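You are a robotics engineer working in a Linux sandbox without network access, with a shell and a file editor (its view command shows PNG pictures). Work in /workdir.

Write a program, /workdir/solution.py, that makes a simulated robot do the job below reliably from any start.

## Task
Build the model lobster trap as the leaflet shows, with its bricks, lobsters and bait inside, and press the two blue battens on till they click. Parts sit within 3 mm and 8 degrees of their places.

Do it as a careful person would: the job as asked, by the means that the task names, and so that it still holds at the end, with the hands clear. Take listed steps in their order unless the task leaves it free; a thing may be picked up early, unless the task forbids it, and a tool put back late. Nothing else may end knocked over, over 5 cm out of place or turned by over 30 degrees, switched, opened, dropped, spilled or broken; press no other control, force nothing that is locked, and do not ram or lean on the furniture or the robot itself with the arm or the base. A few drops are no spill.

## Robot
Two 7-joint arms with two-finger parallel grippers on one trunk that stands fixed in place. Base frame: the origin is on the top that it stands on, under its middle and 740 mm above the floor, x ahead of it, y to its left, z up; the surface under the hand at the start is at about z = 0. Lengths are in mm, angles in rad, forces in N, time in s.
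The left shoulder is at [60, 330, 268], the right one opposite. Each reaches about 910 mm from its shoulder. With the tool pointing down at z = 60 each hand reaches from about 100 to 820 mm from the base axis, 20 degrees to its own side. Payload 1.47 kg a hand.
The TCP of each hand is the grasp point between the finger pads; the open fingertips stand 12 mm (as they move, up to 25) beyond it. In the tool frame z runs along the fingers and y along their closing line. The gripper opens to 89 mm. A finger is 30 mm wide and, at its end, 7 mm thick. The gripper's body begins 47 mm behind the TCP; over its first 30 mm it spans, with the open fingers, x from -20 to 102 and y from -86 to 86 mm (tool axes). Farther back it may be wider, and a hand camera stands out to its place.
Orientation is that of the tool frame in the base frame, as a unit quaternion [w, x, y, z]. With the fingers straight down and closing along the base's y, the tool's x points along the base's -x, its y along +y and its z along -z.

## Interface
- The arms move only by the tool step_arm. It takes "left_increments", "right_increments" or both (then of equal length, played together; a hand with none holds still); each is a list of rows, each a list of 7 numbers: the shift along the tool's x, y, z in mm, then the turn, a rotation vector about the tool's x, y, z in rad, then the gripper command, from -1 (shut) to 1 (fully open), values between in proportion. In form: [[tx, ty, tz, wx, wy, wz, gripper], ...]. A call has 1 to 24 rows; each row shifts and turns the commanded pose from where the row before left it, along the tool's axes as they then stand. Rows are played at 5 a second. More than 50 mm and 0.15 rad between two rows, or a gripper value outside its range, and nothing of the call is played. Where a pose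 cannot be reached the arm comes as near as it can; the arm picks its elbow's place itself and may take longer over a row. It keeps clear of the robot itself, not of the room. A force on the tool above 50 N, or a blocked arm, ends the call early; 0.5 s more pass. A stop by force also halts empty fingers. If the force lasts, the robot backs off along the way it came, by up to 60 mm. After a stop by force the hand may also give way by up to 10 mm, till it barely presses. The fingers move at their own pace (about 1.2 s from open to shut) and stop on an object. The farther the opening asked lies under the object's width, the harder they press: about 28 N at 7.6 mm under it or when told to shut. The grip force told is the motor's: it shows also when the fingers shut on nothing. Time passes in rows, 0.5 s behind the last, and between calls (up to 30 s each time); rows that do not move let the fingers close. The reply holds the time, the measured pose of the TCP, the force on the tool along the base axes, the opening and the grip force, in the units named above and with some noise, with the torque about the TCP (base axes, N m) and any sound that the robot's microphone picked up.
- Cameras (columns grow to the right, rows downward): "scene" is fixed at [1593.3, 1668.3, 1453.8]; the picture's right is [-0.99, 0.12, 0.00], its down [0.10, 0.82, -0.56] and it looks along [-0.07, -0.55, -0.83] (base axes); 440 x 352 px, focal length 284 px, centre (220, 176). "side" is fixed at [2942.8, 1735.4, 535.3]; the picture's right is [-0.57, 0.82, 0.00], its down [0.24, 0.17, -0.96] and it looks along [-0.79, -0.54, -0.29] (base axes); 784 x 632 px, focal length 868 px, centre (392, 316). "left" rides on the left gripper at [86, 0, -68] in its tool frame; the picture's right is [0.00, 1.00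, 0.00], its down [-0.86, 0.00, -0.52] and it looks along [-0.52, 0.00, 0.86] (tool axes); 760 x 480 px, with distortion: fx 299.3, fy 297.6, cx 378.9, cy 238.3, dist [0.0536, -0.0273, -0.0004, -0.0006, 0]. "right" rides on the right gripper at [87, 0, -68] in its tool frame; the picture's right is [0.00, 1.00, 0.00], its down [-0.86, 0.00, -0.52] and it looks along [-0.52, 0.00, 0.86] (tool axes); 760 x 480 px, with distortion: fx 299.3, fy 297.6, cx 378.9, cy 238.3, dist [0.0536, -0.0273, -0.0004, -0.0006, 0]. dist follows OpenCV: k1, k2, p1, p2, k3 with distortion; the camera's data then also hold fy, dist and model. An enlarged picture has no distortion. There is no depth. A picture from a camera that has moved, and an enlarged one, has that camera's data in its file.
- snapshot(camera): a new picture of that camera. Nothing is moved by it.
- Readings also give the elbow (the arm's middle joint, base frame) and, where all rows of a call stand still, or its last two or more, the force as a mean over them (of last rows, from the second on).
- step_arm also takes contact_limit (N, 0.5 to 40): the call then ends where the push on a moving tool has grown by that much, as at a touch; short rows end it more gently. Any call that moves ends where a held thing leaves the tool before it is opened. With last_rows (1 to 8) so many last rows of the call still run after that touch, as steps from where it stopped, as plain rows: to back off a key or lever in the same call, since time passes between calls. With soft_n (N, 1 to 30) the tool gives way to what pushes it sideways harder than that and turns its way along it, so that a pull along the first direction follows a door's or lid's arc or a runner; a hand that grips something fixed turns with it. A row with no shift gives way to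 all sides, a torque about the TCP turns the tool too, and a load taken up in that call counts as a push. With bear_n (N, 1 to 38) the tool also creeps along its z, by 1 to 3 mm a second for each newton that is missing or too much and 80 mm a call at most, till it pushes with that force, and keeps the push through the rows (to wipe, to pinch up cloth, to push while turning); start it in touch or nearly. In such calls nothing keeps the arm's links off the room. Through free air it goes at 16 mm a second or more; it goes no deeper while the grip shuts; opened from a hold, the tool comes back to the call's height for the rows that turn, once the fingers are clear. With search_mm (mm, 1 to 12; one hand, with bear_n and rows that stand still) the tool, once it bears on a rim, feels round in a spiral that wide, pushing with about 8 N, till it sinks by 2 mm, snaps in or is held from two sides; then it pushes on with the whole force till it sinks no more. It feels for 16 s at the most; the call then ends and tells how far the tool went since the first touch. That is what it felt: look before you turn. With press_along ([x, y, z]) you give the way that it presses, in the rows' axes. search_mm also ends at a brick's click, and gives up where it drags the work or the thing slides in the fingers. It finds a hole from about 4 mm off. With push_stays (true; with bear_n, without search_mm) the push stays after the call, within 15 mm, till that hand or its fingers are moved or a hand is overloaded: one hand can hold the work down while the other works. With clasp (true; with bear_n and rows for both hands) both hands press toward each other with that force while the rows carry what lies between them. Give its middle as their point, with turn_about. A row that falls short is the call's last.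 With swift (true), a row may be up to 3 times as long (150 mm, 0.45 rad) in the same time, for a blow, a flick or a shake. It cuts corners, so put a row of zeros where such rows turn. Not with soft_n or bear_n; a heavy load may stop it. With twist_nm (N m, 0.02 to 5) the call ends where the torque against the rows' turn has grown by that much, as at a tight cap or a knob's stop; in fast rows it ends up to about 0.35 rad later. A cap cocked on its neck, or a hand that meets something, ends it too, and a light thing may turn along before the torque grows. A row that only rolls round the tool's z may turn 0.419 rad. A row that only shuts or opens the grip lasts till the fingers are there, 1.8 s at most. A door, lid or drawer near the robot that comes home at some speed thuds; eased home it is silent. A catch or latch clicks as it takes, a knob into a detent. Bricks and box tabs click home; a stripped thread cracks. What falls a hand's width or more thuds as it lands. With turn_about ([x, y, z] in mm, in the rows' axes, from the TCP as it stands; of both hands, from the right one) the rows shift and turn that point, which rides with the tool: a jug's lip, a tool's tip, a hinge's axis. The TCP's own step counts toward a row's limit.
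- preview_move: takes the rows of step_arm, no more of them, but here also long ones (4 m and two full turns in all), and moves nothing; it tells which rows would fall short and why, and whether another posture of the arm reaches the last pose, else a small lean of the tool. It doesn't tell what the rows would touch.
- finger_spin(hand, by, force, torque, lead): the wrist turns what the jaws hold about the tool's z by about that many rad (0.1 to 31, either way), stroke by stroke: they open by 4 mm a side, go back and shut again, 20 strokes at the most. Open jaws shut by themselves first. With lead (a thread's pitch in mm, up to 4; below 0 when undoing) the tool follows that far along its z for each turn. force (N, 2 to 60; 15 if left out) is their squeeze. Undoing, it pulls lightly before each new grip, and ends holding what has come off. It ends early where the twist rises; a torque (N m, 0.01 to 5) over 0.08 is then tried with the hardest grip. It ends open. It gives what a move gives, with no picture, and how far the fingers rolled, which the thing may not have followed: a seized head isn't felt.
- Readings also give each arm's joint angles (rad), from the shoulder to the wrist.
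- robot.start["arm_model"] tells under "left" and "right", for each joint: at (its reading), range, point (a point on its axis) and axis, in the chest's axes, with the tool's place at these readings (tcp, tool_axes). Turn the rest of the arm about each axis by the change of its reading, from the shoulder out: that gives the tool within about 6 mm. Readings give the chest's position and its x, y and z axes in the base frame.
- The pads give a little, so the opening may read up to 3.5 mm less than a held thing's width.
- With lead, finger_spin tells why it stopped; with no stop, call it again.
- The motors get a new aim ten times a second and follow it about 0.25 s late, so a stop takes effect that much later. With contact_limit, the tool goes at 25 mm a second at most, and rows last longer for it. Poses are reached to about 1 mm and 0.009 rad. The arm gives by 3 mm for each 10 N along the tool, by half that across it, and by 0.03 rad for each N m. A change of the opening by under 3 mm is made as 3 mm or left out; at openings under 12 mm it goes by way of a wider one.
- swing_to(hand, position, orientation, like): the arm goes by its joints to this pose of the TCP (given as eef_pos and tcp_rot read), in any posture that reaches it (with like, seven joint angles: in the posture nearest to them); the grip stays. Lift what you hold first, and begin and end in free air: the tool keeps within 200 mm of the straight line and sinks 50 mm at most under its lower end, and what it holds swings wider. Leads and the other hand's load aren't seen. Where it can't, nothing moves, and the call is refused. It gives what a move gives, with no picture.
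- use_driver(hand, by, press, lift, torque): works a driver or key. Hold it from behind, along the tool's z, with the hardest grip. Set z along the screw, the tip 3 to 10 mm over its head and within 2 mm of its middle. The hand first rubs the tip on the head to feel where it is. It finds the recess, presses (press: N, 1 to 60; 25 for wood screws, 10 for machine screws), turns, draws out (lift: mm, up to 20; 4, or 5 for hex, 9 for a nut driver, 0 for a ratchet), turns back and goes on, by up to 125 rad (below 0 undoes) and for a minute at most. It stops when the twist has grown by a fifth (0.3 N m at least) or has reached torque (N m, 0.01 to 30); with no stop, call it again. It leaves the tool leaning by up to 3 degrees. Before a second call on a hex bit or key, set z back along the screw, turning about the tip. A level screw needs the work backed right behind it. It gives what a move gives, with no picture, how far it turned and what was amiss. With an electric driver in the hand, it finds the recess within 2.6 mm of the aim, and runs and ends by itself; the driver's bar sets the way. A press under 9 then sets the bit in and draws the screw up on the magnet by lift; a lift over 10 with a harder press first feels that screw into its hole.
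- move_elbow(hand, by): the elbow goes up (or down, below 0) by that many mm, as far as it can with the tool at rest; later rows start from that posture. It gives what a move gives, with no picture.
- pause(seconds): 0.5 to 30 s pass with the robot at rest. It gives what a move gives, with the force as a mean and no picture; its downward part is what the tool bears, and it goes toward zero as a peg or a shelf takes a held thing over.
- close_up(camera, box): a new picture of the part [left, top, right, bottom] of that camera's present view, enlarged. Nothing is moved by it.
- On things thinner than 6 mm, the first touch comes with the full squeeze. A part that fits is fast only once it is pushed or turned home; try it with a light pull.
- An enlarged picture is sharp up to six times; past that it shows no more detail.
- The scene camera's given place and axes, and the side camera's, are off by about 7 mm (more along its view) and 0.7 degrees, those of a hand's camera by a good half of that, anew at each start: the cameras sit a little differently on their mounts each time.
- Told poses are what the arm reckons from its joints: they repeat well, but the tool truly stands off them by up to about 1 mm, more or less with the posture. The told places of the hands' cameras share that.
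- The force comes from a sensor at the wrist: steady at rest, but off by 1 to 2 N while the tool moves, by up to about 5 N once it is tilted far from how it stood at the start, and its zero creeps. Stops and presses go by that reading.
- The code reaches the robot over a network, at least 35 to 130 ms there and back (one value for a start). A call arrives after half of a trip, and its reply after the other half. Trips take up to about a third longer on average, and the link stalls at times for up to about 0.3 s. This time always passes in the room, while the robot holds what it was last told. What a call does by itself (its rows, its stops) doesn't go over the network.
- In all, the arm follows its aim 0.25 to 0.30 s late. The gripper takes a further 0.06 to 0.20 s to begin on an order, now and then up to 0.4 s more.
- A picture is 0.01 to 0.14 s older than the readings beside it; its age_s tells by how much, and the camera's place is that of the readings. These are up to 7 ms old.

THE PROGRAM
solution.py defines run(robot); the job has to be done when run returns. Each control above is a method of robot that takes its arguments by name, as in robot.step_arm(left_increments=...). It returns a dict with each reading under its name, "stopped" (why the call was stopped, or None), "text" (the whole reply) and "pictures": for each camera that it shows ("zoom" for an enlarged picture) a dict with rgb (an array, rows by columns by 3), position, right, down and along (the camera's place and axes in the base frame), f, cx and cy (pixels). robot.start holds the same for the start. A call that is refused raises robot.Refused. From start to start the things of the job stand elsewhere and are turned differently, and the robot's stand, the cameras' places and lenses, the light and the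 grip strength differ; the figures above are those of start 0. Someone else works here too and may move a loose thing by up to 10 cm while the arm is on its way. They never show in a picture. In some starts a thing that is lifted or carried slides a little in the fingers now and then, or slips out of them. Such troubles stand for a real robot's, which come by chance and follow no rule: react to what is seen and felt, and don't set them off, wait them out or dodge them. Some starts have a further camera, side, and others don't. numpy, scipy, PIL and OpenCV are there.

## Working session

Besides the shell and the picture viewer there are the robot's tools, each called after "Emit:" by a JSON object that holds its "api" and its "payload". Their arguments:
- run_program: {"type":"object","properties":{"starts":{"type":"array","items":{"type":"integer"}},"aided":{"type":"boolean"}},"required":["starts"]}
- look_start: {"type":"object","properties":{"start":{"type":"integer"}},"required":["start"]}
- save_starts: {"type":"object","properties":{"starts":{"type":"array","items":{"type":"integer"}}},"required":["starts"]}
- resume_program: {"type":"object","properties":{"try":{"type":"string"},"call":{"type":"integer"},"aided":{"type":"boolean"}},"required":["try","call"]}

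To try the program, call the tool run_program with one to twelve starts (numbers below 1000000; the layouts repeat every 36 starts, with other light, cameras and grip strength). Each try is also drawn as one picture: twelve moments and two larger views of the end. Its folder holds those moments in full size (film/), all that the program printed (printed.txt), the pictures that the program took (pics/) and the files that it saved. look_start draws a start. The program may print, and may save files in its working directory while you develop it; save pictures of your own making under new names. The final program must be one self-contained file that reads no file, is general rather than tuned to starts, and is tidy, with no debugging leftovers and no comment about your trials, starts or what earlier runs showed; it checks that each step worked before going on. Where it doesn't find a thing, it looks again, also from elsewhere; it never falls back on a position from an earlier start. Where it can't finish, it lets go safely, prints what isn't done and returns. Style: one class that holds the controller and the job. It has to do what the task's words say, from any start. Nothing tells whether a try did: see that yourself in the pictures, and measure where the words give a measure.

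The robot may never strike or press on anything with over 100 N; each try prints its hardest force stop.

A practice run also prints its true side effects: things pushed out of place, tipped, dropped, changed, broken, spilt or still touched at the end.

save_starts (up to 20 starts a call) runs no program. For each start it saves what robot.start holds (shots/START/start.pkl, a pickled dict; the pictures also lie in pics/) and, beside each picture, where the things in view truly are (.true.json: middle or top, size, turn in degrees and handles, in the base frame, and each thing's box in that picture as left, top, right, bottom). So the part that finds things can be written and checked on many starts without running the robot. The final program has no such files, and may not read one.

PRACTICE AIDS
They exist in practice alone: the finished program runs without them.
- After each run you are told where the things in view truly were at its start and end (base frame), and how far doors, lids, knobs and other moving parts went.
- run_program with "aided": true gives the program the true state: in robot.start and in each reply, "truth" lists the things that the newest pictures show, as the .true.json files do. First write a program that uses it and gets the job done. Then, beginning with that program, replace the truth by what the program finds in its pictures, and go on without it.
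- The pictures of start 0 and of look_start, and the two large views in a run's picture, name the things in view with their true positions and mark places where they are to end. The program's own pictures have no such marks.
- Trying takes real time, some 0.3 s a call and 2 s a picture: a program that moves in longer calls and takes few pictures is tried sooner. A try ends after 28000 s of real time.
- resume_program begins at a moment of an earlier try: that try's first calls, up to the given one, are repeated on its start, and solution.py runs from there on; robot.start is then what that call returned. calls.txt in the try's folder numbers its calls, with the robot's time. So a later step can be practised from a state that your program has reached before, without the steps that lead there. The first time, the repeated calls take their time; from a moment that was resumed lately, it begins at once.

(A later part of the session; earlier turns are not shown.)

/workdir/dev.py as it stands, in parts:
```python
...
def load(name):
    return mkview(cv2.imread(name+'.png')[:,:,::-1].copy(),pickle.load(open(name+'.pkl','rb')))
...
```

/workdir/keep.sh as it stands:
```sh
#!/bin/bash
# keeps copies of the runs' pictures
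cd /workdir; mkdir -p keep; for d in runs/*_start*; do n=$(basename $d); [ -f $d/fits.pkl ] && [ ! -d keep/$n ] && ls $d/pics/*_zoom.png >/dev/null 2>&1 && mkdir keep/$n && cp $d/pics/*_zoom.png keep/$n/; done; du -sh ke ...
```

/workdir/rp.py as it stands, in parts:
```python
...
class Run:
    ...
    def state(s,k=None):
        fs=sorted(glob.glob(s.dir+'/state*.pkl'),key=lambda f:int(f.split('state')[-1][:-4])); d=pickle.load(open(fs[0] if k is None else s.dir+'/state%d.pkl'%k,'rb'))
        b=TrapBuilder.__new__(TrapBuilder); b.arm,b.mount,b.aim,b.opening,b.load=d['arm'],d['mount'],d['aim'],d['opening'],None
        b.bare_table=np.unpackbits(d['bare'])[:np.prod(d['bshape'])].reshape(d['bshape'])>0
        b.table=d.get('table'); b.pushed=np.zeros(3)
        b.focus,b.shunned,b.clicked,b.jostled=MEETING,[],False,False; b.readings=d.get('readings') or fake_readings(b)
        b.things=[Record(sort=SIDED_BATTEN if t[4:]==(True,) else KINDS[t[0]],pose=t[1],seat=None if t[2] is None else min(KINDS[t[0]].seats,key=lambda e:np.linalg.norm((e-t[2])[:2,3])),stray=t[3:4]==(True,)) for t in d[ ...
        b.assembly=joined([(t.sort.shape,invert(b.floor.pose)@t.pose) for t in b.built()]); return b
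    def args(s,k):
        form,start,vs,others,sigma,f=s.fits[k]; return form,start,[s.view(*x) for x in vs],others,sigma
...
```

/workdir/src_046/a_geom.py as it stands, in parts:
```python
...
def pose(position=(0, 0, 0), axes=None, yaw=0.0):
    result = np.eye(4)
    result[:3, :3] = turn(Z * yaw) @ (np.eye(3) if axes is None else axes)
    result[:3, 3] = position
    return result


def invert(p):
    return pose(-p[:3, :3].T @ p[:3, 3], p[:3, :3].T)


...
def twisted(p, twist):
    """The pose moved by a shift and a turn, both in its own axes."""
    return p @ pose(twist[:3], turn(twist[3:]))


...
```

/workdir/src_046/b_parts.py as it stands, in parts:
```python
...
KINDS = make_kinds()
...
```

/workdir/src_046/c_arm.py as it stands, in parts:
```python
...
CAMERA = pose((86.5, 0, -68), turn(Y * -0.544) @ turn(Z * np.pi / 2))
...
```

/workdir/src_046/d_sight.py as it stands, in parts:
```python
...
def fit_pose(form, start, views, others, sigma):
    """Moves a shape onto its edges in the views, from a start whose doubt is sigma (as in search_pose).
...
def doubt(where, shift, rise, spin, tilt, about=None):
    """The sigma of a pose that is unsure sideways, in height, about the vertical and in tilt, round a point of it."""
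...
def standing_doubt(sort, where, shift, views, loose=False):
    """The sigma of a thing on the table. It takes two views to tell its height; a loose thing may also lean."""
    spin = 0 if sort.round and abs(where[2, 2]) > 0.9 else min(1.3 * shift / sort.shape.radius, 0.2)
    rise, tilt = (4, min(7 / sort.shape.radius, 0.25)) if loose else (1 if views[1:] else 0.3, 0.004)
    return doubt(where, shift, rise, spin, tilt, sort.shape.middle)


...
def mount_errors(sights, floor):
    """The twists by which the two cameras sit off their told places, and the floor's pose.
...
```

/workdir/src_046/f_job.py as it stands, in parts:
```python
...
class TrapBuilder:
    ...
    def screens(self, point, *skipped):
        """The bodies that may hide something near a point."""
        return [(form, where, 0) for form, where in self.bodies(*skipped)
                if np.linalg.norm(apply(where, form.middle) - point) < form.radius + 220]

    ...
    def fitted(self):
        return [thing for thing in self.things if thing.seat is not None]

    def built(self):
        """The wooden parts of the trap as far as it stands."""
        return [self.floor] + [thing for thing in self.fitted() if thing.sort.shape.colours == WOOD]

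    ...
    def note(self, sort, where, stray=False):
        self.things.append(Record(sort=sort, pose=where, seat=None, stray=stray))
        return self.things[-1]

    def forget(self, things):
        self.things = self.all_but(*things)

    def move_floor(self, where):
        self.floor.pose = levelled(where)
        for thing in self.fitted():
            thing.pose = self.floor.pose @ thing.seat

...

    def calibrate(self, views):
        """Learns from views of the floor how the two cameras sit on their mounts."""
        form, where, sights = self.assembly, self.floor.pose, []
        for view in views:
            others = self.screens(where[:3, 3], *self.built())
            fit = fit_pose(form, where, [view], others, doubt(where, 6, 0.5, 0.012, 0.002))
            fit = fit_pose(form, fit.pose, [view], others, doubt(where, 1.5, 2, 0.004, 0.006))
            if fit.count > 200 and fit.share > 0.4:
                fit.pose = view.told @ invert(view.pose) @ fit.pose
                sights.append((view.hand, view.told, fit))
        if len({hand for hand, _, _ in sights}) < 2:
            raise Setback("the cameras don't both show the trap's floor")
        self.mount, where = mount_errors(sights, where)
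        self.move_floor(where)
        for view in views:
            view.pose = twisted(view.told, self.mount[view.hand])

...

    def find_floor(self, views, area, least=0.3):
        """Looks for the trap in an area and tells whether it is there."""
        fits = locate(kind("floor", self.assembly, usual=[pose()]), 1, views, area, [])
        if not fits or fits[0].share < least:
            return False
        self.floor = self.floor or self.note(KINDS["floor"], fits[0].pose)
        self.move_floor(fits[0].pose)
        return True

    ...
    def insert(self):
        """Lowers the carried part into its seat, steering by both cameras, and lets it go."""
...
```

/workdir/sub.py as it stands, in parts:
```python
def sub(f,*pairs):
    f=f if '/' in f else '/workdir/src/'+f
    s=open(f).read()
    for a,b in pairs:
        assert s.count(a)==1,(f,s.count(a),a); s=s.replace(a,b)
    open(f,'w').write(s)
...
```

```bash
cd /workdir && python build.py until=lobster limit=76 && sed -n 1,140p src/b_parts.py
```

```text
2763 lines


# ---------------------------------------------------------------- the kit (each part's origin lies where it is seated)

SIDES = (-1, 1)
PEGS = (-54, -18, 18, 54)
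TRAY_TOP = 18


def floor_shape():
    solids = [box((-129, 129), span(35.5 * n, 31), (0, 5)) for n in range(-2, 3)]
    solids += [box(span(x, 24), (-y, y), (5, 20)) for x, y in ((-115, 90), (0, 72), (115, 90))]
    for x, y, outer, inner, top in ((-57.4, 53, (67.3, 35.6), (57.6, 25.4), 11), (56, 36, (39.8, 22), (27, 9.3), 15)):
        for middle in (-y, y):
            for s in SIDES:
                solids += [box(span(x, outer[0]), (middle + s * inner[1] / 2, middle + s * outer[1] / 2), (5, top)),
                           box((x + s * inner[0] / 2, x + s * outer[0] / 2), span(middle, outer[1]), (5, top))]
    holes = [(x, s * y) for s in SIDES for x, y in ((-115, 80), (-115, 58), (0, 58), (115, 58), (115, 80))]
    return shape(solids + [lathe(-57.5, 0, [(2, 5), (2, 44), (1, 46)], 8)], [ring(x, y, 20, 3.8) for x, y in holes])


def posts(apart, thickness, height):
    return [part for x in (-apart, apart) for part in (box(span(x, 14), span(0, thickness), (0, height)),
                                                       lathe(x, 0, [(2.2, -12), (3.5, -9.5), (3.5, 0)], 12))]


def frame_shape(rails, pegs, rings):
    return shape(posts(58, 16, 68) + [box((-68, 68), (-8, 8), (68, 82))] + [box((-51, 51), (-2, 2), z) for z in rails]
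                 + [lathe(x, 0, [(2.5, 82), (2.5, 96), (1.5, 98)], 12) for x in pegs], rings)


def bevelled(length, width, height, bevel=0.28):
    """A block whose outline is a little smaller than its faces, since its edges are rounded."""
    return box(span(0, length - 2 * bevel), span(0, width - 2 * bevel), (bevel, height - bevel))


def strip_shape(length, width, height, holes, radius, colours):
    rings = [ring(x, 0, z, radius, facing, 0.7) for x in holes for z, facing in ((height, 1), (0, -1))]
    return shape([bevelled(length, width, height)], rings, colours)


def lobster_shape():
    solids = [blob((3.1, 0, 7.8), (17, 10.6, 6.9)), blob((-16.3, 0, 6.1), (6.3, 9.4, 6.4)),
              blob((-22.3, 0, 5.3), (6.3, 8.8, 5.5)), blob((-28.3, 0, 4.5), (6.3, 8.2, 4.7)),
              blob((-35.3, 0, 2.4), (5.6, 11.2, 2.6)), box((-12, 12), (-3.9, 3.9), (-9, 2))]
    for s in SIDES:
        solids += [blob((17, s * 11.4, 3.8), (8, 2.6, 2.8), s * 0.75),
                   blob((30.4, s * 15.8, 4.8), (11, 6, 4.6), s * -0.22)]
    return shape(solids, colours=("lobster", "brick"))


def buoy_shape():
    profiles = ([(2, -10), (3, -8), (3, 0)], [(7, 0), (7, 12.3)], [(3, 69.5), (3, 80)],
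                [(11.8, 12.3), (15, 18), (15, 42), (12.3, 54.5), (4.5, 69.5)])
    return shape([lathe(0, 0, profile) for profile in profiles], colours=("buoy", "paper", "wood"))


def leaflet_shape():
    sheet = solid([(x - back, y, z) for x, z in ((0, 0), (-152, 270)) for y in (-210, 210) for back in (0, 3)], 6)
    backing = solid([(x - back, y, z) for x, z in ((-3, 3), (-143, 252)) for y in (-200, 200) for back in (0, 16)])
    backing.edges = backing.edges[:0]  # it has no edges to show; it tells a drawing of a part from the part itself
    return shape([sheet, backing, box((-193, 0), (-210, 210), (0, 2), 6)], colours=("paper",))


def half_turns(form, axes):
    """The moves that map a shape onto itself: none, and half turns about axes through its middle."""
    return [pose()] + [pose(form.middle) @ pose(axes=turn(axis * np.pi)) @ pose(-form.middle) for axis in axes]


def lying(form, turns, supports=(0, TRAY_TOP)):
    """The poses of a shape that is turned so and lies on the table or a tray."""
    return [pose(Z * (z - (form.corners @ turn(vector)[2]).min()), turn(vector)) for vector in turns for z in supports]


def grip(axis, width, face, slides, target=None, firm=True):
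    """A way to pinch a part: the closing axis, the width there, the box that the pinched faces span, the shifts of
    the fingers that may be tried, the point that they are best centred on, and whether the part can be fitted so."""
    ticks = [np.linspace(low, high, int((high - low) / 1.5) + 1) for low, high in face]
    points = np.stack(np.meshgrid(*ticks), -1).reshape(-1, 3)
    target = points.mean(0) if target is None else target
    return Record(axis=axis, width=width, points=points, slides=slides, target=target, firm=firm)


def kind(name, form, seats=(), flips=(), usual=(), rests=(), grips=(), entry=0.0, round_=False, net=None, tilt=54):
    """A sort of thing: its seats in the trap, the axes of its like turns, how it usually lies, the turns in which it
    can be laid on the table, its grips, and the height over its seat at which it starts to engage. A net is a solid
    that stops the fingers but hides nothing; tilt is how far (degrees) a hand that holds the thing may lean."""
    skin = np.vstack([thinned(form.edges[:, :3], 900)] + ([surface([net], 4)] if net else []))
    return Record(name=name, shape=form, seats=list(seats), flips=half_turns(form, flips), usual=list(usual),
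                  rests=lying(form, rests, [0]), grips=grips, entry=entry, round=round_, skin=skin,
                  tilt=np.radians(tilt))


def make_kinds():
    level, side, end = Z * 0, X * np.pi / 2, Y * np.pi / 2
    slotted, across, middle = [pose(Z * TRAY_TOP)], np.pi / 2, (0, 0)
    near, far = (0, -5, 5, -10, 10), (0, -8, 8, -16, 16, -28, 28, -42, 42)
    tray = shape([box((-164.5, 164.5), (-134.5, 134.5), (0, TRAY_TOP), 5)], colours=("tray",))
    tray.inner = thinned(tray.edges[:, :3], 60) * (0.95, 0.94, 0) + Z * (TRAY_TOP - 2)
    bead = shape([lathe(0, 0, [(8, 0), (12, 4), (12, 20), (6, 28)], 24)],
                 [ring(0, 0, 28, 2.7, 1, 0.7), ring(0, 0, 0, 2.7, -1, 0.7)], ("bead", "brick"))
    brick = shape([bevelled(56, 24, 18)], colours=("brick", "lobster"))
    panel = shape(posts(115, 11, 80) + [box((-108, 108), (-2.5, 2.5), (z, z + 16)) for z in (4, 34, 64)])
    end_frame, net_frame = frame_shape([(6, 22), (37, 53)], PEGS, []), frame_shape([(0, 4)], [], [ring(0, 0, 82, 3.3)])
    lath = strip_shape(256, 18, 8, (-115, 115), 3.05, WOOD)
    batten = strip_shape(136, 16, 10, PEGS, 2.8, ("batten",))
    lobster, buoy = lobster_shape(), buoy_shape()
    bars = [grip(Y, 16, ((-64, 64), middle, (68, 82)), far)]
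    bars += [grip(Y, 16, (span(x, 14), middle, (0, 40)), near, firm=False) for x in (-58, 58)]
    uprights = [grip(X, 14, ((x, x), (-8, 8), (0, 50)), far[:7], firm=False) for x in (-58, 58)]

    def edgewise(low, high, length=50, thickness=4):
        return grip(Z, high - low, ((-length, length), span(0, thickness), ((low + high) / 2,) * 2), far)

    def by_the_end(length, width, height):
        return grip(Y, width, ((length / 2 - 26, length / 2), middle, (0, height)), near + (-20,), firm=False)

    return {sort.name: sort for sort in (
        kind("floor", floor_shape(), usual=[pose()]),
        kind("leaflet", leaflet_shape(), usual=[pose()]),
        kind("tray", tray, flips=[Z], usual=[pose()]),
        kind("bead", bead, [pose((-57.5, 0, 5))], [], lying(bead, [level]), [level, end],
             [grip(Y, 24, ((-3, 3), middle, (4, 20)), near)], 41, True),
        kind("lobster", lobster, [pose((56, s * 36, 15)) for s in SIDES], [], slotted, [level],
             [grip(Y, 21, ((-18, 6), middle, (3, 12)), (0, -2, 2), np.array([-8, 0, 7.5])),
              grip(Y, 43, ((23, 35), middle, (2, 8)), near, firm=False)]
             + [grip(turn(X * roll) @ Y, width, (length, middle, height), near, firm=False) for roll in (-0.5, 0, 0.5)
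                for width, length, height in ((21, (-14, 8), (4, 11)), (20, (-38, -16), (1, 7)))], 9, tilt=70),
        kind("brick", brick, [pose((-57.4, s * 53, 5)) for s in SIDES], [X, Y, Z], lying(brick, [level, side]), [level],
             [grip(Y, 24, ((-28, 28), middle, (0, 18)), far[:7]), grip(X, 56, (middle, (-12, 12), (0, 18)), near),
              grip(Z, 18, ((-28, 28), (-12, 12), (9, 9)), far[:7])], 6),
        kind("side panel", panel, [pose((0, s * 80, 20)) for s in SIDES], [Z], slotted, [side],
             [grip(Y, 5, ((-64, 64), middle, (z, z + 16)), far) for z in (64, 4)]
             + [edgewise(z, z + 16, 64, 5) for z in (4, 34, 64)], 12),
        kind("end frame", end_frame, [pose((s * 115, 0, 20), yaw=across) for s in SIDES], [Z], slotted, [side],
             bars + uprights + [edgewise(6, 22), edgewise(37, 53)], 12),
        kind("net frame", net_frame, [pose((0, 0, 20), yaw=across)], [Z], slotted, [side],
             bars + uprights + [edgewise(68, 82, 50, 16), edgewise(0, 82, 50, 16)], 12,
             net=box((-51, 51), (-3, 3), (4, 68))),
        kind("lath", lath, [pose((0, y, 102)) for y in PEGS], [X, Y, Z], [pose(Z * 26)], [level],
```

Emit:
{"api": "run_program", "payload": {"starts": [2021], "aided": true}}

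```text
start 2021: the program ran to its end; ended at 200 s after 74 calls; force stops 0; side effects: none; picture: runs/048_start2021/film.png
truly, at the start (base frame, mm): trap floor middle [525.0, 27.0, 23.0], turned 87.0 degrees; side panel middle [436.0, -267.0, 52.0], turned 88.0 degrees; side panel middle [386.0, -266.0, 52.0], turned 88.0 degrees; top lath middle [632.0, -273.0, 30.0], turned 88.0 degrees; top lath middle [586.0, -272.0, 30.0], turned 88.0 degrees; top lath middle [540.0, -270.0, 30.0], turned 88.0 degrees; top lath middle [494.0, -269.0, 30.0], turned 88.0 degrees; end frame middle [435.0, 215.0, 61.0], turned 90.0 degrees; end frame middle [435.0, 305.0, 61.0], turned 90.0 degrees; net frame middle [435.0, 260.0, 53.0], turned 90.0 degrees; ballast brick middle [560.0, 220.0, 27.0], turned 90.0 degrees; toy lobster middle [635.0, 240.0, 21.0], turned 90.0 degrees; ballast brick middle [582.0, 309.0, 27.0], turned -96.0 degrees; toy lobster middle [635.0, 350.0, 21.0], turned 90.0 degrees; bait bead middle [552.0, 407.0, 32.0], turned -155.0 degrees; model buoy middle [599.0, 507.0, 15.0], turned -28.0 degrees
truly, at the end (base frame, mm): trap floor middle [525.0, 27.0, 23.0], turned 87.0 degrees; side panel middle [436.0, -267.0, 52.0], turned 88.0 degrees; side panel middle [386.0, -266.0, 52.0], turned 88.0 degrees; top lath middle [632.0, -273.0, 30.0], turned 88.0 degrees; top lath middle [586.0, -272.0, 30.0], turned 88.0 degrees; top lath middle [540.0, -270.0, 30.0], turned 88.0 degrees; top lath middle [494.0, -269.0, 30.0], turned 88.0 degrees; end frame middle [435.0, 215.0, 61.0], turned 90.0 degrees; end frame middle [435.0, 305.0, 61.0], turned 90.0 degrees; net frame middle [435.0, 260.0, 53.0], turned 90.0 degrees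; ballast brick middle [560.0, 220.0, 27.0], turned 90.0 degrees; toy lobster middle [635.0, 240.0, 21.0], turned 90.0 degrees; ballast brick middle [582.0, 309.0, 27.0], turned -96.0 degrees; toy lobster middle [635.0, 350.0, 21.0], turned 90.0 degrees; bait bead middle [522.0, -31.0, 20.0], turned -147.0 degrees; model buoy middle [599.0, 507.0, 15.0], turned -28.0 degrees
```

```bash
cd /workdir && grep -E "locate|mount" runs/048_start2021/log.txt | cut -c1-200 | head -8; tail -22 runs/048_start2021/log.txt | cut -c1-220; ls runs/047_start2021/pics | head -120 | tr '\n' ' '
```

```text
26 59 5 60   locate #0 floor [0, 1, 2, 3, 4, 5, 6, 7] 0.41/0.99[525.  25.  23.]
26 59 6 61   mount [-0.08 -7.4  -0.2  -1.75  1.57  7.36] [-3.08  3.87 -6.6   2.9   1.01 -3.35] [523.78  25.74  23.  ] [-0.05  0.05] [0.   0.02]
26 59 10 65   locate #1 leaflet [0, 1, 2, 3, 4, 5, 6, 7] 0.65/0.68[190. -11. 136.] 0.50/0.67[190. -11. 135.]
26 59 13 67   locate #2 tray [0, 1, 2, 3, 4, 5, 6, 7] 0.69/0.84[520. 315.   9.] 0.60/0.70[ 525. -269.    8.]
38 98 15 103   mount [-1.   -7.57  0.39 -2.05  3.01  3.21] [ -1.53   0.49 -11.28  -2.12  -0.8   -3.23] [524.68  27.13  23.  ] [-0.05  0.05] [0.   0.02]
50 125 17 130   locate #3 bead [12, 13, 14] 0.88/0.99[552. 408.  32.]
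50 125 17 130   locate #4 bead [15, 16, 17] 0.06/0.00[ 544. -155.   32.] 0.06/0.00[ 635. -158.   32.]
50 125 19 133   locate #5 lobster [12, 13, 14] 0.78/1.00[635. 351.  21.] 0.77/1.00[635. 241.  21.]
63 185 54 225    > step r 8  [ 549.6 -195.5  170.5] e [ 0.7  0.7 -0.2] F [ 0.4  0.  -0.1] g 88.8 q3 -0.52 q7 1.25 L43 
65 185 54 227   #24 floor [21] sh 0.80 ti 0.93 n 1205 d [-0.03  0.31  0.76] deg [0.14 0.06 0.01]
65 185 54 227   #25 floor [20] sh 0.85 ti 0.99 n 1114 d [ 0.4  -0.51 -0.34] deg [-0.01 -0.02  0.06]
65 185 54 227   #26 bead [20, 21] sh 0.84 ti 1.00 n 77 d [-0.66 -1.15 -1.01] deg [-0.22  0.18 -0.  ]
65 185 54 227   #27 bead [20, 21] sh 0.81 ti 1.00 n 77 d [-0.68 -1.16 -1.18] deg [-0.86  0.59 -0.01]
66 190 54 234   > step l 18 8 [522.1 -28.7  81.5] e [-0.5  0.5  0.7] F [-0.1  0.   0.2] g 22.4 q3 0.08 q7 -1.44 L69 
68 190 54 235   #28 floor [22, 23] sh 0.82 ti 0.94 n 1277 d [ 0.1  -0.19  0.15] deg [-0.01  0.03  0.  ]
68 190 54 236   #29 bead [22, 23] sh 0.88 ti 1.00 n 78 d [-0.08 -0.35  0.07] deg [-0.09  0.09  0.  ]
68 190 54 236   #30 bead [22, 23] sh 0.88 ti 1.00 n 78 d [-0.11 -0.42  0.1 ] deg [-0.2   0.15  0.  ]
68 190 54 236   lower [522.36 -29.25  33.32] False
69 191 54 237    > step l 2 8 [522.5 -29.5  77. ] e [ 0.1 -0.2 -0.2] F [-0.3 -0.5  0.5] g 22.4 q3 0.09 q7 -1.45 L68 
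70 195 54 244    > step l 19 6 [523.2 -29.9  33.7] e [ 0.1 -1.1 -1.9] F [-1.5  1.2  4.3] g 22.4 q3 0.08 q7 -1.44 L61 
70 195 54 244   release
71 197 54 247    > step l 1  [523.1 -29.8  33.5] e [ 0.  -0.9 -1.7] F [-0.1 -0.3  0.6] g 29.6 q3 0.08 q7 -1.44 L61 
72 200 54 249    > step l 12  [522.8 -29.5 164.7] e [-0.  -0.5  0.1] F [-0.1  0.   0.1] g 29.6 q3 0.12 q7 -1.45 L76 
72 200 54 249  confirm left  [-57.5   0.    5. ]
74 200 55 251   #31 floor [25] sh 0.79 ti 0.96 n 1170 d [-0.48  0.67  0.76] deg [ 0.16  0.07 -0.08]
74 200 55 251   #32 floor [24] sh 0.84 ti 0.99 n 1215 d [ 0.23 -0.43 -0.22] deg [-0.05 -0.02  0.07]
74 200 55 251   #33 bead [24, 25] sh 0.80 ti 1.00 n 146 d [ 0.79 -0.3   0.8 ] deg [ 0.74 -0.03  0.12]
74 200 55 251  DONE bead
74 200 55 251  STATE 74 rss 319
74 200 55 251  END rss 319
000_left.json 000_left.png 000_right.json 000_right.png 000_scene.json 000_scene.png 000_side.json 000_side.png 013_zoom.json 013_zoom.png 016_zoom.json 016_zoom.png 018_zoom.json 018_zoom.png 021_zoom.json 021_zoom.png 025_zoom.json 025_zoom.png 027_zoom.json 027_zoom.png 030_zoom.json 030_zoom.png 032_zoom.json 032_zoom.png 037_zoom.json 037_zoom.png 041_zoom.json 041_zoom.png 047_zoom.json 047_zoom.png 051_zoom.json 051_zoom.png 054_zoom.json 054_zoom.png 056_zoom.json 056_zoom.png 059_zoom.json 059_zoom.png 061_zoom.json 061_zoom.png 064_zoom.json 064_zoom.png 066_zoom.json 066_zoom.png 070_zoom.json 070_zoom.png 072_zoom.json 072_zoom.png 085_zoom.json 085_zoom.png 086_zoom.json 086_zoom.png 088_zoom.json 088_zoom.png 089_zoom.json 089_zoom.png 095_zoom.json 095_zoom.png 096_zoom.json 096_zoom.png 100_zoom.json 100_zoom.png 104_zoom.json 104_zoom.png 106_zoom.json 106_zoom.png 109_zoom.json 109_zoom.png 111_zoom.json 111_zoom.png 113_zoom.json 113_zoom.png 116_zoom.json 116_zoom.png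 118_zoom.json 118_zoom.png 121_zoom.json 121_zoom.png 125_zoom.json 125_zoom.png 128_zoom.json 128_zoom.png 131_zoom.json 131_zoom.png 135_zoom.json 135_zoom.png 138_zoom.json 138_zoom.png 141_zoom.json 141_zoom.png 144_zoom.json 144_zoom.png 146_zoom.json 146_zoom.png 148_zoom.json 148_zoom.png 151_zoom.json 151_zoom.png 154_zoom.json 154_zoom.png 157_zoom.json 157_zoom.png 160_zoom.json 160_zoom.png 162_zoom.json 162_zoom.png 164_zoom.json 164_zoom.png 166_zoom.json 166_zoom.png 170_zoom.json 170_zoom.png 176_zoom.json 176_zoom.png 179_zoom.json 179_zoom.png 182_zoom.json 182_zoom.png 185_zoom.json 185_zoom.png 
```

```bash
cd /workdir && cat rp.py; cat t71.py; sed -n 355,381p src/f_job.py
```

```text
"offline access to a run: R=Run('010_start0'); R.view(n); R.fits[k]; R.show(k)"
import sys,pickle,json,glob,time
exec(''.join(open('/workdir/src/'+f+'.py').read() for f in 'a_geom b_parts c_arm d_sight e_plan f_job'.split()))
np.set_printoptions(precision=2,suppress=True,linewidth=170); cv2.setNumThreads(1)
class Run:
    def __init__(s,name):
        s.dir='/workdir/runs/'+name; s.files=sorted(glob.glob('/workdir/keep/'+name+'/*_zoom.png') or glob.glob(s.dir+'/pics/*_zoom.png'),key=lambda f:int(f.split('/')[-1].split('_')[0])); s.meta={}; s.fits=[]; s.poses={}
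        U=pickle.Unpickler(open(s.dir+'/fits.pkl','rb'))
        try:
            while 1:
                r=U.load()
                if isinstance(r,tuple): s.fits.append(r); s.poses.update({x[0]:x[1] for x in r[2] if x[0] not in s.poses})
                else: s.meta[r.n]=r
        except (EOFError,pickle.UnpicklingError): pass
        s.files=s.files[len(s.files)-len(s.meta):]
    def view(s,n,where=None,cast=(0,0)):
        m=s.meta[n]; rgb=cv2.imread(s.files[n])[:,:,::-1].copy(); v=view_of(dict(m.picture,rgb=rgb),m.blockers); v.rgb=rgb; v.n=n; v.cast=cast
        v.hand=min(zip(HANDS,m.blockers),key=lambda b:np.linalg.norm((b[1][1]@CAMERA-v.told)[:3,3]))[0]
        v.pose=where if where is not None else s.poses.get(n,v.told); return v
    def state(s,k=None):
        fs=sorted(glob.glob(s.dir+'/state*.pkl'),key=lambda f:int(f.split('state')[-1][:-4])); d=pickle.load(open(fs[0] if k is None else s.dir+'/state%d.pkl'%k,'rb'))
        b=TrapBuilder.__new__(TrapBuilder); b.arm,b.mount,b.aim,b.opening,b.load=d['arm'],d['mount'],d['aim'],d['opening'],None
        b.bare_table=np.unpackbits(d['bare'])[:np.prod(d['bshape'])].reshape(d['bshape'])>0
        b.table=d.get('table'); b.pushed=np.zeros(3)
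        b.focus,b.shunned,b.clicked,b.jostled=MEETING,[],False,False; b.readings=d.get('readings') or fake_readings(b)
        b.things=[Record(sort=SIDED_BATTEN if t[4:]==(True,) else KINDS[t[0]],pose=t[1],seat=None if t[2] is None else min(KINDS[t[0]].seats,key=lambda e:np.linalg.norm((e-t[2])[:2,3])),stray=t[3:4]==(True,)) for t in d['things']]; b.floor=next(t for t in b.things if t.sort.name=='floor')
        b.assembly=joined([(t.sort.shape,invert(b.floor.pose)@t.pose) for t in b.built()]); return b
    def args(s,k):
        form,start,vs,others,sigma,f=s.fits[k]; return form,start,[s.view(*x) for x in vs],others,sigma
    def show(s,*ks):
        ims=[]
        for k in ks:
            form,start,vs,others,sigma=s.args(k); ims+=[draw(v,[(form,s.fits[k][5].pose)],others) for v in vs]
        montage(ims)
def fake_readings(b):
    r={}
    for h in HANDS:
        x,y,z,w=Rotation.from_matrix(b.aim[h][:3,:3]).as_quat()
        r.update({h+'_tcp_rot':[w,x,y,z],h+'_eef_pos':b.aim[h][:3,3],h+'_joint angles':postures(b.arm[h],b.aim[h][None])[0][0],h+'_finger_gap':b.opening[h]})
    return r
def draw(view,items,others=(),col=(0,255,0)):
    im=view.rgb[:,:,::-1].copy()
    for form,where in items:
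        idx=visible_edges(view,form,where,list(others)+[(f,w,-.25) for f,w in items if w is not where],5000)
        for p in project(view,apply(where,form.edges[idx,:3]))[0]: cv2.circle(im,tuple(int(round(c*16)) for c in p),12,col,-1,cv2.LINE_AA,4)
    cv2.putText(im,str(view.n),(5,20),0,.7,(0,255,255),2); return im
def montage(ims,cols=2,out='/workdir/v/a.png'):
    cols=min(cols,len(ims)); ims=ims+[0*ims[0]]*(-len(ims)%cols); im=np.vstack([np.hstack(ims[i:i+cols]) for i in range(0,len(ims),cols)])
    cv2.imwrite(out,im if im.shape[1]<1600 else cv2.resize(im,None,fx=1520/im.shape[1],fy=1520/im.shape[1],interpolation=cv2.INTER_AREA))
if __name__=='__main__':
    R=Run(sys.argv[1])
    if sys.argv[2]=='v': montage([draw(R.view(int(n)),[]) for n in sys.argv[3:]])
    else: R.show(*map(int,sys.argv[2:]))
"replay of the survey's gather"
from rp import *
import os,rp
names=sorted(os.listdir('keep'))[::-1][int(sys.argv[1])::2]; sorts=sys.argv[2].split(',') if len(sys.argv)>2 else PARTS
for name in names:
    try:
        R=Run(name); b=R.state()
        ks=[i for i,f in enumerate(R.fits[:30]) if abs(f[0].radius-KINDS['net frame'].shape.radius)<.01 and len(f[2])==3][:2]
    except Exception as e: continue
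    if len(ks)<2 or b.fitted(): continue
    old=[t for t in b.things if t.sort.name in sorts]; b.forget([t for t in b.things if t.sort.seats or t.sort.name=='tray'])
    scenes=[(a[2],a[4]) for a in map(R.args,ks)]
    G=[]; _l=locate
    def spy(sort,*a):
        r=_l(sort,*a); G.extend((sort,f) for f in r); return r
    rp.locate=spy; b.gather(scenes,sorts); rp.locate=_l
    gap=lambda s,p:min([np.linalg.norm(apply(p,s.shape.middle)-middle_of(o)) for o in old if o.sort.name==s.name],default=99)
    true=[grade(f) for s,f in G if gap(s,f.pose)<5]; false=[grade(f) for s,f in G if gap(s,f.pose)>=5]
    print(name,'missing',sum(map(b.missing,sorts)),'gap %.1f'%max(gap(t.sort,t.pose) for t in b.things if t.sort.name in sorts),'true %.2f false %.2f'%(min(true),max(false,default=0)),len(true),flush=True)
        options = np.array([pose(place, DOWN, yaw) for yaw in np.arange(12) * np.pi / 6])
        joints, room = postures(self.arm[hand], options)
        target = options[np.argmin(np.abs(joints[:, 6] - self.joints(hand)[6]) + 100 * (room < 0.3))]
        if far:
            self.swing(hand, target)
        else:
            self.travel(hand, target, make_way)

    # ------------------------------------------------------------ looking

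    def look(self, hand, points=None):
        """A view from a hand's camera, enlarged to hold the points."""
        lens = self.lens[hand]
        size = np.array(lens["rgb"].shape[1::-1])
        low, high = np.zeros(2), size
        if points is not None:
            local = apply(invert(self.tool(hand) @ CAMERA), points)
            pixels = np.clip(local[:, :2] / np.maximum(local[:, 2:], 1) * lens["f"] + (lens["cx"], lens["cy"]), 0, size)
            half = size / 2 * np.clip(((np.ptp(pixels, axis=0) + 30) / size).max(), 0.2, 1)
            centre = np.clip((pixels.min(0) + pixels.max(0)) / 2, half, size - half)
            low, high = centre - half, centre + half
        bounds = [int(round(value)) for value in (*low, *high)]
        picture = self.call("close_up", camera=hand, box=bounds)["pictures"]["zoom"]
        blockers = [(hand_shape(self.gap(each)), self.tool(each), 1.5) for each in HANDS]
        view = view_of(picture, blockers + [(CAMERA_SHAPE, self.tool(other(hand)), 3)])
        view.hand, view.pose, view.cast = hand, twisted(view.told, self.mount[hand]), self.cast[hand]
        return view
```

```bash
cd /workdir && cat > t73.py <<'E'
from rp import *
for n in ('085','086','088','089','095','096'):
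    j=json.load(open('runs/047_start2021/pics/%s_zoom.json'%n))
    cam=pose(np.array(j['position']),np.array([j['right'],j['down'],j['along']]).T)
    print(n,(cam@invert(CAMERA))[:3,3], j.get('camera'))
E
python t73.py; cat runs/047_start2021/pics/085_zoom.json; grep -n "CAMERA =" -A3 src/*.py
```

```text
085 [527.23  86.37 168.43] None
086 [609.92 -59.1  168.27] None
088 [529.25  86.49  83.65] None
089 [609.91 -59.11 168.27] None
095 [528.58  86.85 165.14] None
096 [610.   -59.01 168.27] None
{"position": [521.9, 0.4, 236.9], "right": [-0.998, 0.0633, 0.0019], "down": [0.0553, 0.8567, 0.5129], "along": [0.0309, 0.512, -0.8585], "f": 298.2, "cx": 385.8, "cy": 243.2, "age_s": 0.023}src/c_arm.py:6:CAMERA = pose((86.5, 0, -68), turn(Y * -0.544) @ turn(Z * np.pi / 2))
src/c_arm.py-7-
src/c_arm.py-8-
src/c_arm.py-9-def tip_depth(gap):
```

```bash
cd /workdir && ./keep.sh >/dev/null 2>&1; cat > t74.py <<'E'
"floor versus its half turn, view by view"
from rp import *
import os
names=sorted(os.listdir('keep'))[::-1][int(sys.argv[1])::2]
for name in names:
    try:
        R=Run(name); b=R.state(); form,start,wide,_,_=R.args(0)
    except Exception as e: continue
    if len(wide)!=8 or b.fitted(): continue
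    close=[R.view(n) for n in range(8,12)]
    for v in close: v.pose=twisted(v.told,b.mount[v.hand])
    b.forget([t for t in b.things if t.sort.seats])
    out=[]
    for views,where0 in ((wide,start),(close,b.floor.pose)):
        res=[]
        for where in (where0,where0@pose(yaw=np.pi)):
            fits=[]
            for view in views:
                others=b.screens(where[:3,3],*b.built()) if views is close else []
                fit=fit_pose(form,where,[view],others,doubt(where,6,.5,.012,.002))
                fits.append(fit_pose(form,fit.pose,[view],others,doubt(where,1.5,2,.004,.006)))
            res.append(sum(f.share*f.count for f in fits)/sum(f.count for f in fits))
        out+=res
    joint=[fit_pose(form,w,close,b.screens(w[:3,3],*b.built()),doubt(w,3,.5,.012,.002)).share for w in (b.floor.pose,b.floor.pose@pose(yaw=np.pi))]
    print(name,'wide %.2f %.2f close %.2f %.2f'%tuple(out),'joint %.2f %.2f'%tuple(joint),flush=True)
E
(timeout 560 python t74.py 0 > /tmp/t74a.txt &  timeout 560 python t74.py 1 > /tmp/t74b.txt; wait); cat /tmp/t74a.txt /tmp/t74b.txt | awk '{printf "%s w %.2f c %.2f j %.2f | %s %s %s %s %s %s\n",$1,$3-$4,$6-$7,$9-$10,$3,$4,$6,$7,$9,$10}' > /tmp/t74.txt; wc -l /tmp/t74.txt; sort -k3 -n /tmp/t74.txt | head -5; sort -k5 -n /tmp/t74.txt | head -5; sort -k7 -n /tmp/t74.txt | head -5;  sort -k14 -n -r /tmp/t74.txt | head -3; sort -k13 -n /tmp/t74.txt | head -3; grep 2021 /tmp/t74.txt
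```

```text
106 /tmp/t74.txt
035_start264 w 0.13 c 0.19 j 0.19 | 0.80 0.67 0.82 0.63 0.79 0.60
039_start303 w 0.13 c 0.21 j 0.20 | 0.83 0.70 0.83 0.62 0.83 0.63
043_start311 w 0.13 c 0.21 j 0.21 | 0.84 0.71 0.85 0.64 0.74 0.53
046_start354 w 0.13 c 0.18 j 0.20 | 0.80 0.67 0.81 0.63 0.82 0.62
033_start183 w 0.14 c 0.22 j 0.21 | 0.85 0.71 0.84 0.62 0.81 0.60
046_start354 w 0.13 c 0.18 j 0.20 | 0.80 0.67 0.81 0.63 0.82 0.62
033_start193 w 0.14 c 0.19 j 0.20 | 0.82 0.68 0.83 0.64 0.82 0.62
035_start264 w 0.13 c 0.19 j 0.19 | 0.80 0.67 0.82 0.63 0.79 0.60
036_start259 w 0.15 c 0.19 j 0.19 | 0.81 0.66 0.83 0.64 0.82 0.63
036_start264 w 0.14 c 0.19 j 0.19 | 0.81 0.67 0.82 0.63 0.81 0.62
044_start322 w 0.16 c 0.21 j 0.15 | 0.83 0.67 0.82 0.61 0.65 0.50
034_start233 w 0.16 c 0.21 j 0.16 | 0.81 0.65 0.80 0.59 0.64 0.48
034_start238 w 0.15 c 0.21 j 0.16 | 0.84 0.69 0.83 0.62 0.65 0.49
046_start346 w 0.16 c 0.21 j 0.16 | 0.82 0.66 0.82 0.61 0.60 0.44
033_start190 w 0.16 c 0.20 j 0.17 | 0.85 0.69 0.83 0.63 0.67 0.50
043_start321 w 0.15 c 0.20 j 0.19 | 0.85 0.70 0.85 0.65 0.84 0.65
045_start341 w 0.15 c 0.19 j 0.20 | 0.84 0.69 0.83 0.64 0.84 0.64
046_start356 w 0.16 c 0.19 j 0.19 | 0.83 0.67 0.82 0.63 0.82 0.63
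043_start313 w 0.14 c 0.19 j 0.19 | 0.82 0.68 0.83 0.64 0.58 0.39
046_start346 w 0.16 c 0.21 j 0.16 | 0.82 0.66 0.82 0.61 0.60 0.44
034_start233 w 0.16 c 0.21 j 0.16 | 0.81 0.65 0.80 0.59 0.64 0.48
048_start2021 w 0.15 c 0.21 j 0.20 | 0.79 0.64 0.82 0.61 0.80 0.60
```

```bash
cd /workdir && sed -n 1,170p src/f_job.py
```

```text
# ---------------------------------------------------------------- the controller and the job

DOWN = np.diag([-1.0, 1.0, -1.0])
REACH = np.array([(60, -760), (920, -760), (920, 760), (60, 760)], np.float32)
SWING_LEVEL = 330
MOST_SWIVEL, MOST_SAG = 1.3, 130
MEETING = np.array([480.0, 0, 200])
GONE, SEEN, SURE = 0.55, 0.7, 0.85
NEARLY_HOME = 4
HARDEST = 41
MOST_PUSH = 42  # how far the trap may be pushed from its place
AWKWARD, REGRIP = 3.5, 2
ATTEMPTS, MOVES = 10, 45
TRUNK = shape([lathe(0, 0, [(60, 0), (60, 900)], 8)] + [lathe(60, 330 * s, [(65, 0), (65, 300)], 8) for s in SIDES])
FIXTURES = {"leaflet": 1, "tray": 2}
MISCALCULATIONS = ArithmeticError, LookupError, ValueError, cv2.error  # what a fit to a bad picture may raise
STOCK = {**FIXTURES, **{name: len(KINDS[name].seats) for name in PARTS}}


class Setback(Exception):
    """Something did not go as planned."""


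class NoWay(Setback):
    """An arm can't get to a pose."""


class DeadEnd(Exception):
    """The job can't be finished."""


def middle_of(thing):
    return apply(thing.pose, thing.sort.shape.middle)


def corners_of(thing, margin=0):
    """The corners of a thing's bounding box, widened by a margin."""
    corners = thing.sort.shape.corners
    return apply(thing.pose, box(*zip(corners.min(0) - margin, corners.max(0) + margin), spacing=1e3).corners)


def standoff_of(thing, plan):
    """How far the hand has to be backed from a hold for its fingers to be clear of the part."""
    way = (backed(plan.tool, 1) - plan.tool)[:3, 3]
    fingers = apply(thing.pose @ plan.flip @ plan.hold, hand_points(plan.opening, plan.opening)[0])
    return max((corners_of(thing) @ way).max() + 10 - (fingers @ way).min(), 15)


def seated(sort, where, seat):
    """Whether a part sits in a seat; a batten stands a little proud till it is pressed."""
    return pose_gap(sort, where, seat) < (4 if sort.name == "batten" else 3)


def clicked_home(thing):
    return thing.seat is not None and thing.sort.name == "batten"


def levelled(where):
    """The nearest pose that stands level on the table."""
    return pose(where[:3, 3] * (1, 1, 0), yaw=np.arctan2(where[1, 0], where[0, 0]))


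class TrapBuilder:
    """Builds the model lobster trap: one hand carries each part while the camera of the other one watches."""

    def __init__(self, robot):
        start = robot.start
        chest = pose(start["chest position"], upright(np.transpose(start["chest axes"])))
        self.robot = robot
        self.readings = dict(start)
        self.arm = {hand: arm_of(start["arm_model"][hand], chest) for hand in HANDS}
        self.lens = {hand: start["pictures"][hand] for hand in HANDS}
        self.mount = {hand: np.zeros(6) for hand in HANDS}
        self.cast = {hand: np.zeros(2) for hand in HANDS}
        self.aim = {hand: self.tool(hand) for hand in HANDS}
        self.opening = dict.fromkeys(HANDS, OPEN)
        self.things = []
        self.floor = None
        self.assembly = KINDS["floor"].shape
        self.table = REACH
        self.bare_table = None
        self.load = None
        self.focus = MEETING
        self.shunned = []
        self.pushed = np.zeros(3)
        self.clicked = False
        self.jostled = False

    # ------------------------------------------------------------ readings and what is known

    def call(self, control, **arguments):
        """Uses one of the robot's controls, listens for a click, and notices a part that has left the fingers."""
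        try:
            reply = getattr(self.robot, control)(**arguments)
        except self.robot.Refused as refusal:
            raise NoWay(f"{control} was refused: {refusal}") from refusal
        self.readings.update(reply)
        heard = " ".join(line for line in reply["text"].splitlines() if line.startswith("heard"))
        self.clicked = self.clicked or "snap" in heard or "click" in heard
        load = self.load
        if load and self.readings[load.hand + "_finger_gap"] < load.gap / 2:
            self.load, self.focus = None, self.tool(load.hand)[:3, 3]
            self.forget([load.thing])
            raise Setback(f"the {load.thing.sort.name} slipped out of the fingers")
        return reply

    def tool(self, hand):
        w, x, y, z = self.readings[hand + "_tcp_rot"]
        return pose(self.readings[hand + "_eef_pos"], Rotation.from_quat([x, y, z, w]).as_matrix())

    def joints(self, hand):
        return np.array(self.readings[hand + "_joint angles"], float)

    def gap(self, hand):
        return int(np.clip(round(self.readings[hand + "_finger_gap"]), 0, OPEN))

    def carries(self, hand):
        return self.load is not None and self.load.hand == hand

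    def all_but(self, *skipped):
        return [thing for thing in self.things if all(thing is not each for each in skipped)]

    def bodies(self, *skipped):
        """Shapes and poses of the things that stand somewhere, but for the skipped ones."""
        return [(thing.sort.shape, thing.pose) for thing in self.all_but(*skipped, self.load and self.load.thing)]

    def screens(self, point, *skipped):
        """The bodies that may hide something near a point."""
        return [(form, where, 0) for form, where in self.bodies(*skipped)
                if np.linalg.norm(apply(where, form.middle) - point) < form.radius + 220]

    def loose(self, name=None):
        """The things that are neither in the trap nor in a hand."""
        return [thing for thing in self.all_but(self.floor, self.load and self.load.thing)
                if thing.seat is None and name in (None, thing.sort.name)]

    def fitted(self):
        return [thing for thing in self.things if thing.seat is not None]

    def built(self):
        """The wooden parts of the trap as far as it stands."""
        return [self.floor] + [thing for thing in self.fitted() if thing.sort.shape.colours == WOOD]

    def open_seats(self):
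        """The sorts and seats of the parts that aren't fitted, in the leaflet's order."""
        return [(KINDS[name], seat) for name in PARTS for seat in KINDS[name].seats
                if all(thing.seat is not seat for thing in self.things)]

    def note(self, sort, where, stray=False):
        self.things.append(Record(sort=sort, pose=where, seat=None, stray=stray))
        return self.things[-1]

    def forget(self, things):
        self.things = self.all_but(*things)

    def move_floor(self, where):
        self.floor.pose = levelled(where)
        for thing in self.fitted():
            thing.pose = self.floor.pose @ thing.seat

    def set_seat(self, thing, seat):
        """Notes that a part is fitted into a seat, or into none any more."""
        thing.seat = seat
        self.move_floor(self.floor.pose)
        self.assembly = joined([(each.sort.shape, invert(self.floor.pose) @ each.pose) for each in self.built()])

    # ------------------------------------------------------------ moving the arms
```

```bash
cd /workdir && grep -h "locate #0 floor" runs/*/log.txt | sed 's/.*7\] //' | sort -n | head -14; grep -h "locate #0 floor" runs/*/log.txt | wc -l; grep -n "def fit_trap" -A12 src/f_job.py; grep -n "def build" -B45 -A45 src/f_job.py
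```

```text
0.41/0.69[522.  21.  23.]
0.41/0.99[487.  59.  23.]
0.41/0.99[525.  25.  23.]
0.43/0.98[439. -24.  23.]
0.43/0.99[ 501. -128.   23.]
0.43/0.99[523.  15.  23.]
0.44/0.99[525.  74.  23.]
0.45/0.96[503.  75.  23.]
0.45/0.98[502. -52.  23.]
0.45/0.99[484.  44.  23.]
0.45/0.99[512.  74.  23.]
0.46/0.89[526.  23.  23.]
0.46/0.95[527.  61.  23.]
0.46/0.98[503.  75.  23.]
179
936:    def fit_trap(self, views, shift, start):
937-        others = self.screens(start[:3, 3], *self.built())
938-        if self.load:
939-            others.append((self.load.thing.sort.shape, self.tool(self.load.hand) @ self.load.pose, 2))
940-        sigma = doubt(start, shift, min(shift, 1), shift / 200, min(shift, 1) / 300, self.assembly.middle)
941-        return fit_pose(self.assembly, start, views, others, sigma)
942-
943-    def fit_load(self, views):
944-        """Measures how the part sits between the fingers, and tells whether the views show it."""
945-        load, tool = self.load, self.tool(self.load.hand)
946-        sort, screens, best = load.thing.sort, self.screens(tool[:3, 3]), None
947-        for slide, aside in ((0.7, 0.9), (4, 1.2), (12, 8)):
948-            if best is None or slide < 10 or grade(best) < SURE:
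1101-        if self.jostled:
1102-            self.review(middle_of(self.floor))
1103-            self.jostled = False
1104-
1105-    def clear_hands(self, keep):
1106-        """Brings both hands up; a carried part goes back over where it came from, and down unless it is kept."""
1107-        for hand in sorted(HANDS, key=self.carries):
1108-            self.aim[hand] = self.tool(hand)
1109-            self.rise(hand) if self.carries(hand) else self.retreat(hand)
1110-        if self.load and keep:
1111-            with suppress(NoWay):
1112-                self.travel(self.load.hand, self.lifted(self.load.hand, self.load.origin @ invert(self.load.pose)))
1113-        elif self.load:
1114-            trouble = self.focus
1115-            self.put_back()
1116-            self.review(self.focus)
1117-            self.focus = trouble
1118-
1119-    def recover(self):
1120-        """Clears the hands after a setback and looks at what has come of it."""
1121-        self.jostled = bool(self.fitted())
1122-        self.clear_hands(self.load is not None and self.load.seat is not None and self.load.tries < 3)
1123-        if self.bare_table is not None:
1124-            self.review(self.focus)
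1125-        if self.load and self.load.seat is not self.open_seats()[0][1]:
1126-            self.clear_hands(False)
1127-
1128-    def persist(self, action, *arguments):
1129-        """Tries an action again and again, with a fresh look after each setback."""
1130-        trouble = None
1131-        for _ in range(ATTEMPTS):
1132-            try:
1133-                if trouble:
1134-                    self.recover()
1135-                return action(*arguments)
1136-            except (Setback, *MISCALCULATIONS) as setback:
1137-                trouble = setback
1138-        raise DeadEnd(str(trouble))
1139-
1140-    def stand_back(self):
1141-        self.clear_hands(False)
1142-        for hand in HANDS:
1143-            self.opening[hand] = OPEN
1144-            self.park(hand)
1145-
1146:    def build(self):
1147-        """Does the whole job, or as much of it as can be done, and leaves the hands empty and clear."""
1148-        try:
1149-            self.persist(self.survey)
1150-            for _ in range(MOVES):
1151-                self.persist(self.advance)
1152-                if not self.open_seats():
1153-                    break
1154-            else:
1155-                raise DeadEnd("the parts don't come to lie so that they can be fitted")
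1156-        except DeadEnd as reason:
1157-            print(f"Stopped because {reason}. Not fitted: {', '.join(sort.name for sort, _ in self.open_seats())}.")
1158-        try:
1159-            self.persist(self.stand_back)
1160-        except DeadEnd as reason:
1161-            print(f"The hands couldn't be parked because {reason}.")
1162-
1163-
1164-def run(robot):
1165-    TrapBuilder(robot).build()
```

```bash
cd /workdir && cat > /tmp/p.py <<'E'
import sys; sys.path.insert(0,'/workdir')
from sub import sub
sub('src/f_job.py',
('''    def calibrate(self, views):
        """Learns from views of the floor how the two cameras sit on their mounts."""
        form, where, sights = self.assembly, self.floor.pose, []
        for view in views:
            others = self.screens(where[:3, 3], *self.built())
            fit = fit_pose(form, where, [view], others, doubt(where, 6, 0.5, 0.012, 0.002))
            fit = fit_pose(form, fit.pose, [view], others, doubt(where, 1.5, 2, 0.004, 0.006))
            if fit.count''','''    def sight_trap(self, view, where):
        """The fit of the trap to a single view, whose camera may sit a little differently from what is assumed."""
        others = self.screens(where[:3, 3], *self.built())
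        fit = fit_pose(self.assembly, where, [view], others, doubt(where, 6, 0.5, 0.012, 0.002))
        return fit_pose(self.assembly, fit.pose, [view], others, doubt(where, 1.5, 2, 0.004, 0.006))

    def calibrate(self, views):
        """Learns from views of the floor how the two cameras sit on their mounts."""
        sights = []
        for view in views:
            fit = self.sight_trap(view, self.floor.pose)
            if fit.count'''),
('mount_errors(sights, where)\n        self.move_floor','mount_errors(sights, self.floor.pose)\n        self.move_floor'),
('''    def find_floor(self, views, area, least=0.3):
        """Looks for the trap in an area and tells whether it is there."""''','''    def find_floor(self, views, area, least=0.2):
        """Looks for the trap in an area and tells whether it is there. It looks much the same either way round, so
        both ways are compared view by view, unless the way is known."""'''),
('''        self.floor = self.floor or self.note(KINDS["floor"], fits[0].pose)
        self.move_floor(fits[0].pose)
        return True''','''        ways = fits[0].pose, fits[0].pose @ pose(yaw=np.pi)
        if self.floor is None:
            shown = max(ways, key=lambda way: sum(self.sight_trap(view, way).share for view in views))
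            self.floor = self.note(KINDS["floor"], shown)
        self.move_floor(max(ways, key=lambda way: way[:3, 0] @ self.floor.pose[:3, 0]))
        return True'''))
E
cat sub.py; python /tmp/p.py; grep -n "def find_floor" -A15 src/f_job.py
cat > t75.py <<'E'
"find_floor replay, with the first find forced either way round"
from rp import *
import os,rp
names=sorted(os.listdir('keep'))[::-1][int(sys.argv[1])::2]
for name in names:
    try:
        R=Run(name); b=R.state(); form,start,wide,_,area=R.args(0)
    except Exception as e: continue
    if len(wide)!=8 or b.fitted(): continue
    true=b.floor.pose.copy(); out=[]
    flipped=fit_pose(form,start@pose(yaw=np.pi),wide,[],standing_doubt(KINDS['floor'],start,13,wide))
    b.things=[]; b.floor=None
    s=[[b.sight_trap(v,w) for v in wide] for w in (flipped.pose@pose(yaw=np.pi),flipped.pose)]
    rp.locate=lambda *a:[flipped]
    ok=b.find_floor(wide,area)
    print(name,ok,'%.2f'%(b.floor.pose[:3,0]@true[:3,0]),'margin %.2f'%((sum(f.share for f in s[0])-sum(f.share for f in s[1]))/8),'first %.2f flipped %.2f'%(R.fits[0][5].share,flipped.share),'mincount',min(f.count for f in s[0]),flush=True)
E
(timeout 500 python t75.py 0 > /tmp/t75a.txt &  timeout 500 python t75.py 1 > /tmp/t75b.txt; wait); cat /tmp/t75[ab].txt > /tmp/t75.txt; wc -l /tmp/t75.txt; awk '{print $2,$3}' /tmp/t75.txt | sort | uniq -c; sort -k5 -n /tmp/t75.txt | head -4; awk '{printf "%.2f %s\n",$7-$9,$0}' /tmp/t75.txt | sort -n | head -5
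```

```text
def sub(f,*pairs):
    f=f if '/' in f else '/workdir/src/'+f
    s=open(f).read()
    for a,b in pairs:
        assert s.count(a)==1,(f,s.count(a),a); s=s.replace(a,b)
    open(f,'w').write(s)
def cut(f,a,b,new):
    "replace from a up to (not including) b"
    f=f if '/' in f else '/workdir/src/'+f
    s=open(f).read(); assert s.count(a)==1,(f,s.count(a),a); i=s.index(a); j=s.index(b,i+len(a)) if b else len(s)
    open(f,'w').write(s[:i]+new+s[j:])
465:    def find_floor(self, views, area, least=0.2):
466-        """Looks for the trap in an area and tells whether it is there. It looks much the same either way round, so
467-        both ways are compared view by view, unless the way is known."""
468-        fits = locate(kind("floor", self.assembly, usual=[pose()]), 1, views, area, [])
469-        if not fits or fits[0].share < least:
470-            return False
471-        ways = fits[0].pose, fits[0].pose @ pose(yaw=np.pi)
472-        if self.floor is None:
473-            shown = max(ways, key=lambda way: sum(self.sight_trap(view, way).share for view in views))
474-            self.floor = self.note(KINDS["floor"], shown)
475-        self.move_floor(max(ways, key=lambda way: way[:3, 0] @ self.floor.pose[:3, 0]))
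476-        return True
477-
478-    def missing(self, name):
479-        return STOCK[name] - sum(thing.sort.name == name for thing in self.things)
480-
76 /tmp/t75.txt
     76 True 1.00
036_start264 True 1.00 margin 0.12 first 0.56 flipped 0.49 mincount 343
039_start303 True 1.00 margin 0.12 first 0.58 flipped 0.49 mincount 386
046_start354 True 1.00 margin 0.12 first 0.50 flipped 0.42 mincount 373
035_start270 True 1.00 margin 0.13 first 0.45 flipped 0.42 mincount 403
0.00 048_start2021 True 1.00 margin 0.15 first 0.41 flipped 0.41 mincount 541
0.02 045_start342 True 1.00 margin 0.13 first 0.47 flipped 0.45 mincount 362
0.03 035_start270 True 1.00 margin 0.13 first 0.45 flipped 0.42 mincount 403
0.03 044_start328 True 1.00 margin 0.16 first 0.46 flipped 0.43 mincount 295
0.03 044_start332 True 1.00 margin 0.14 first 0.43 flipped 0.40 mincount 251
```

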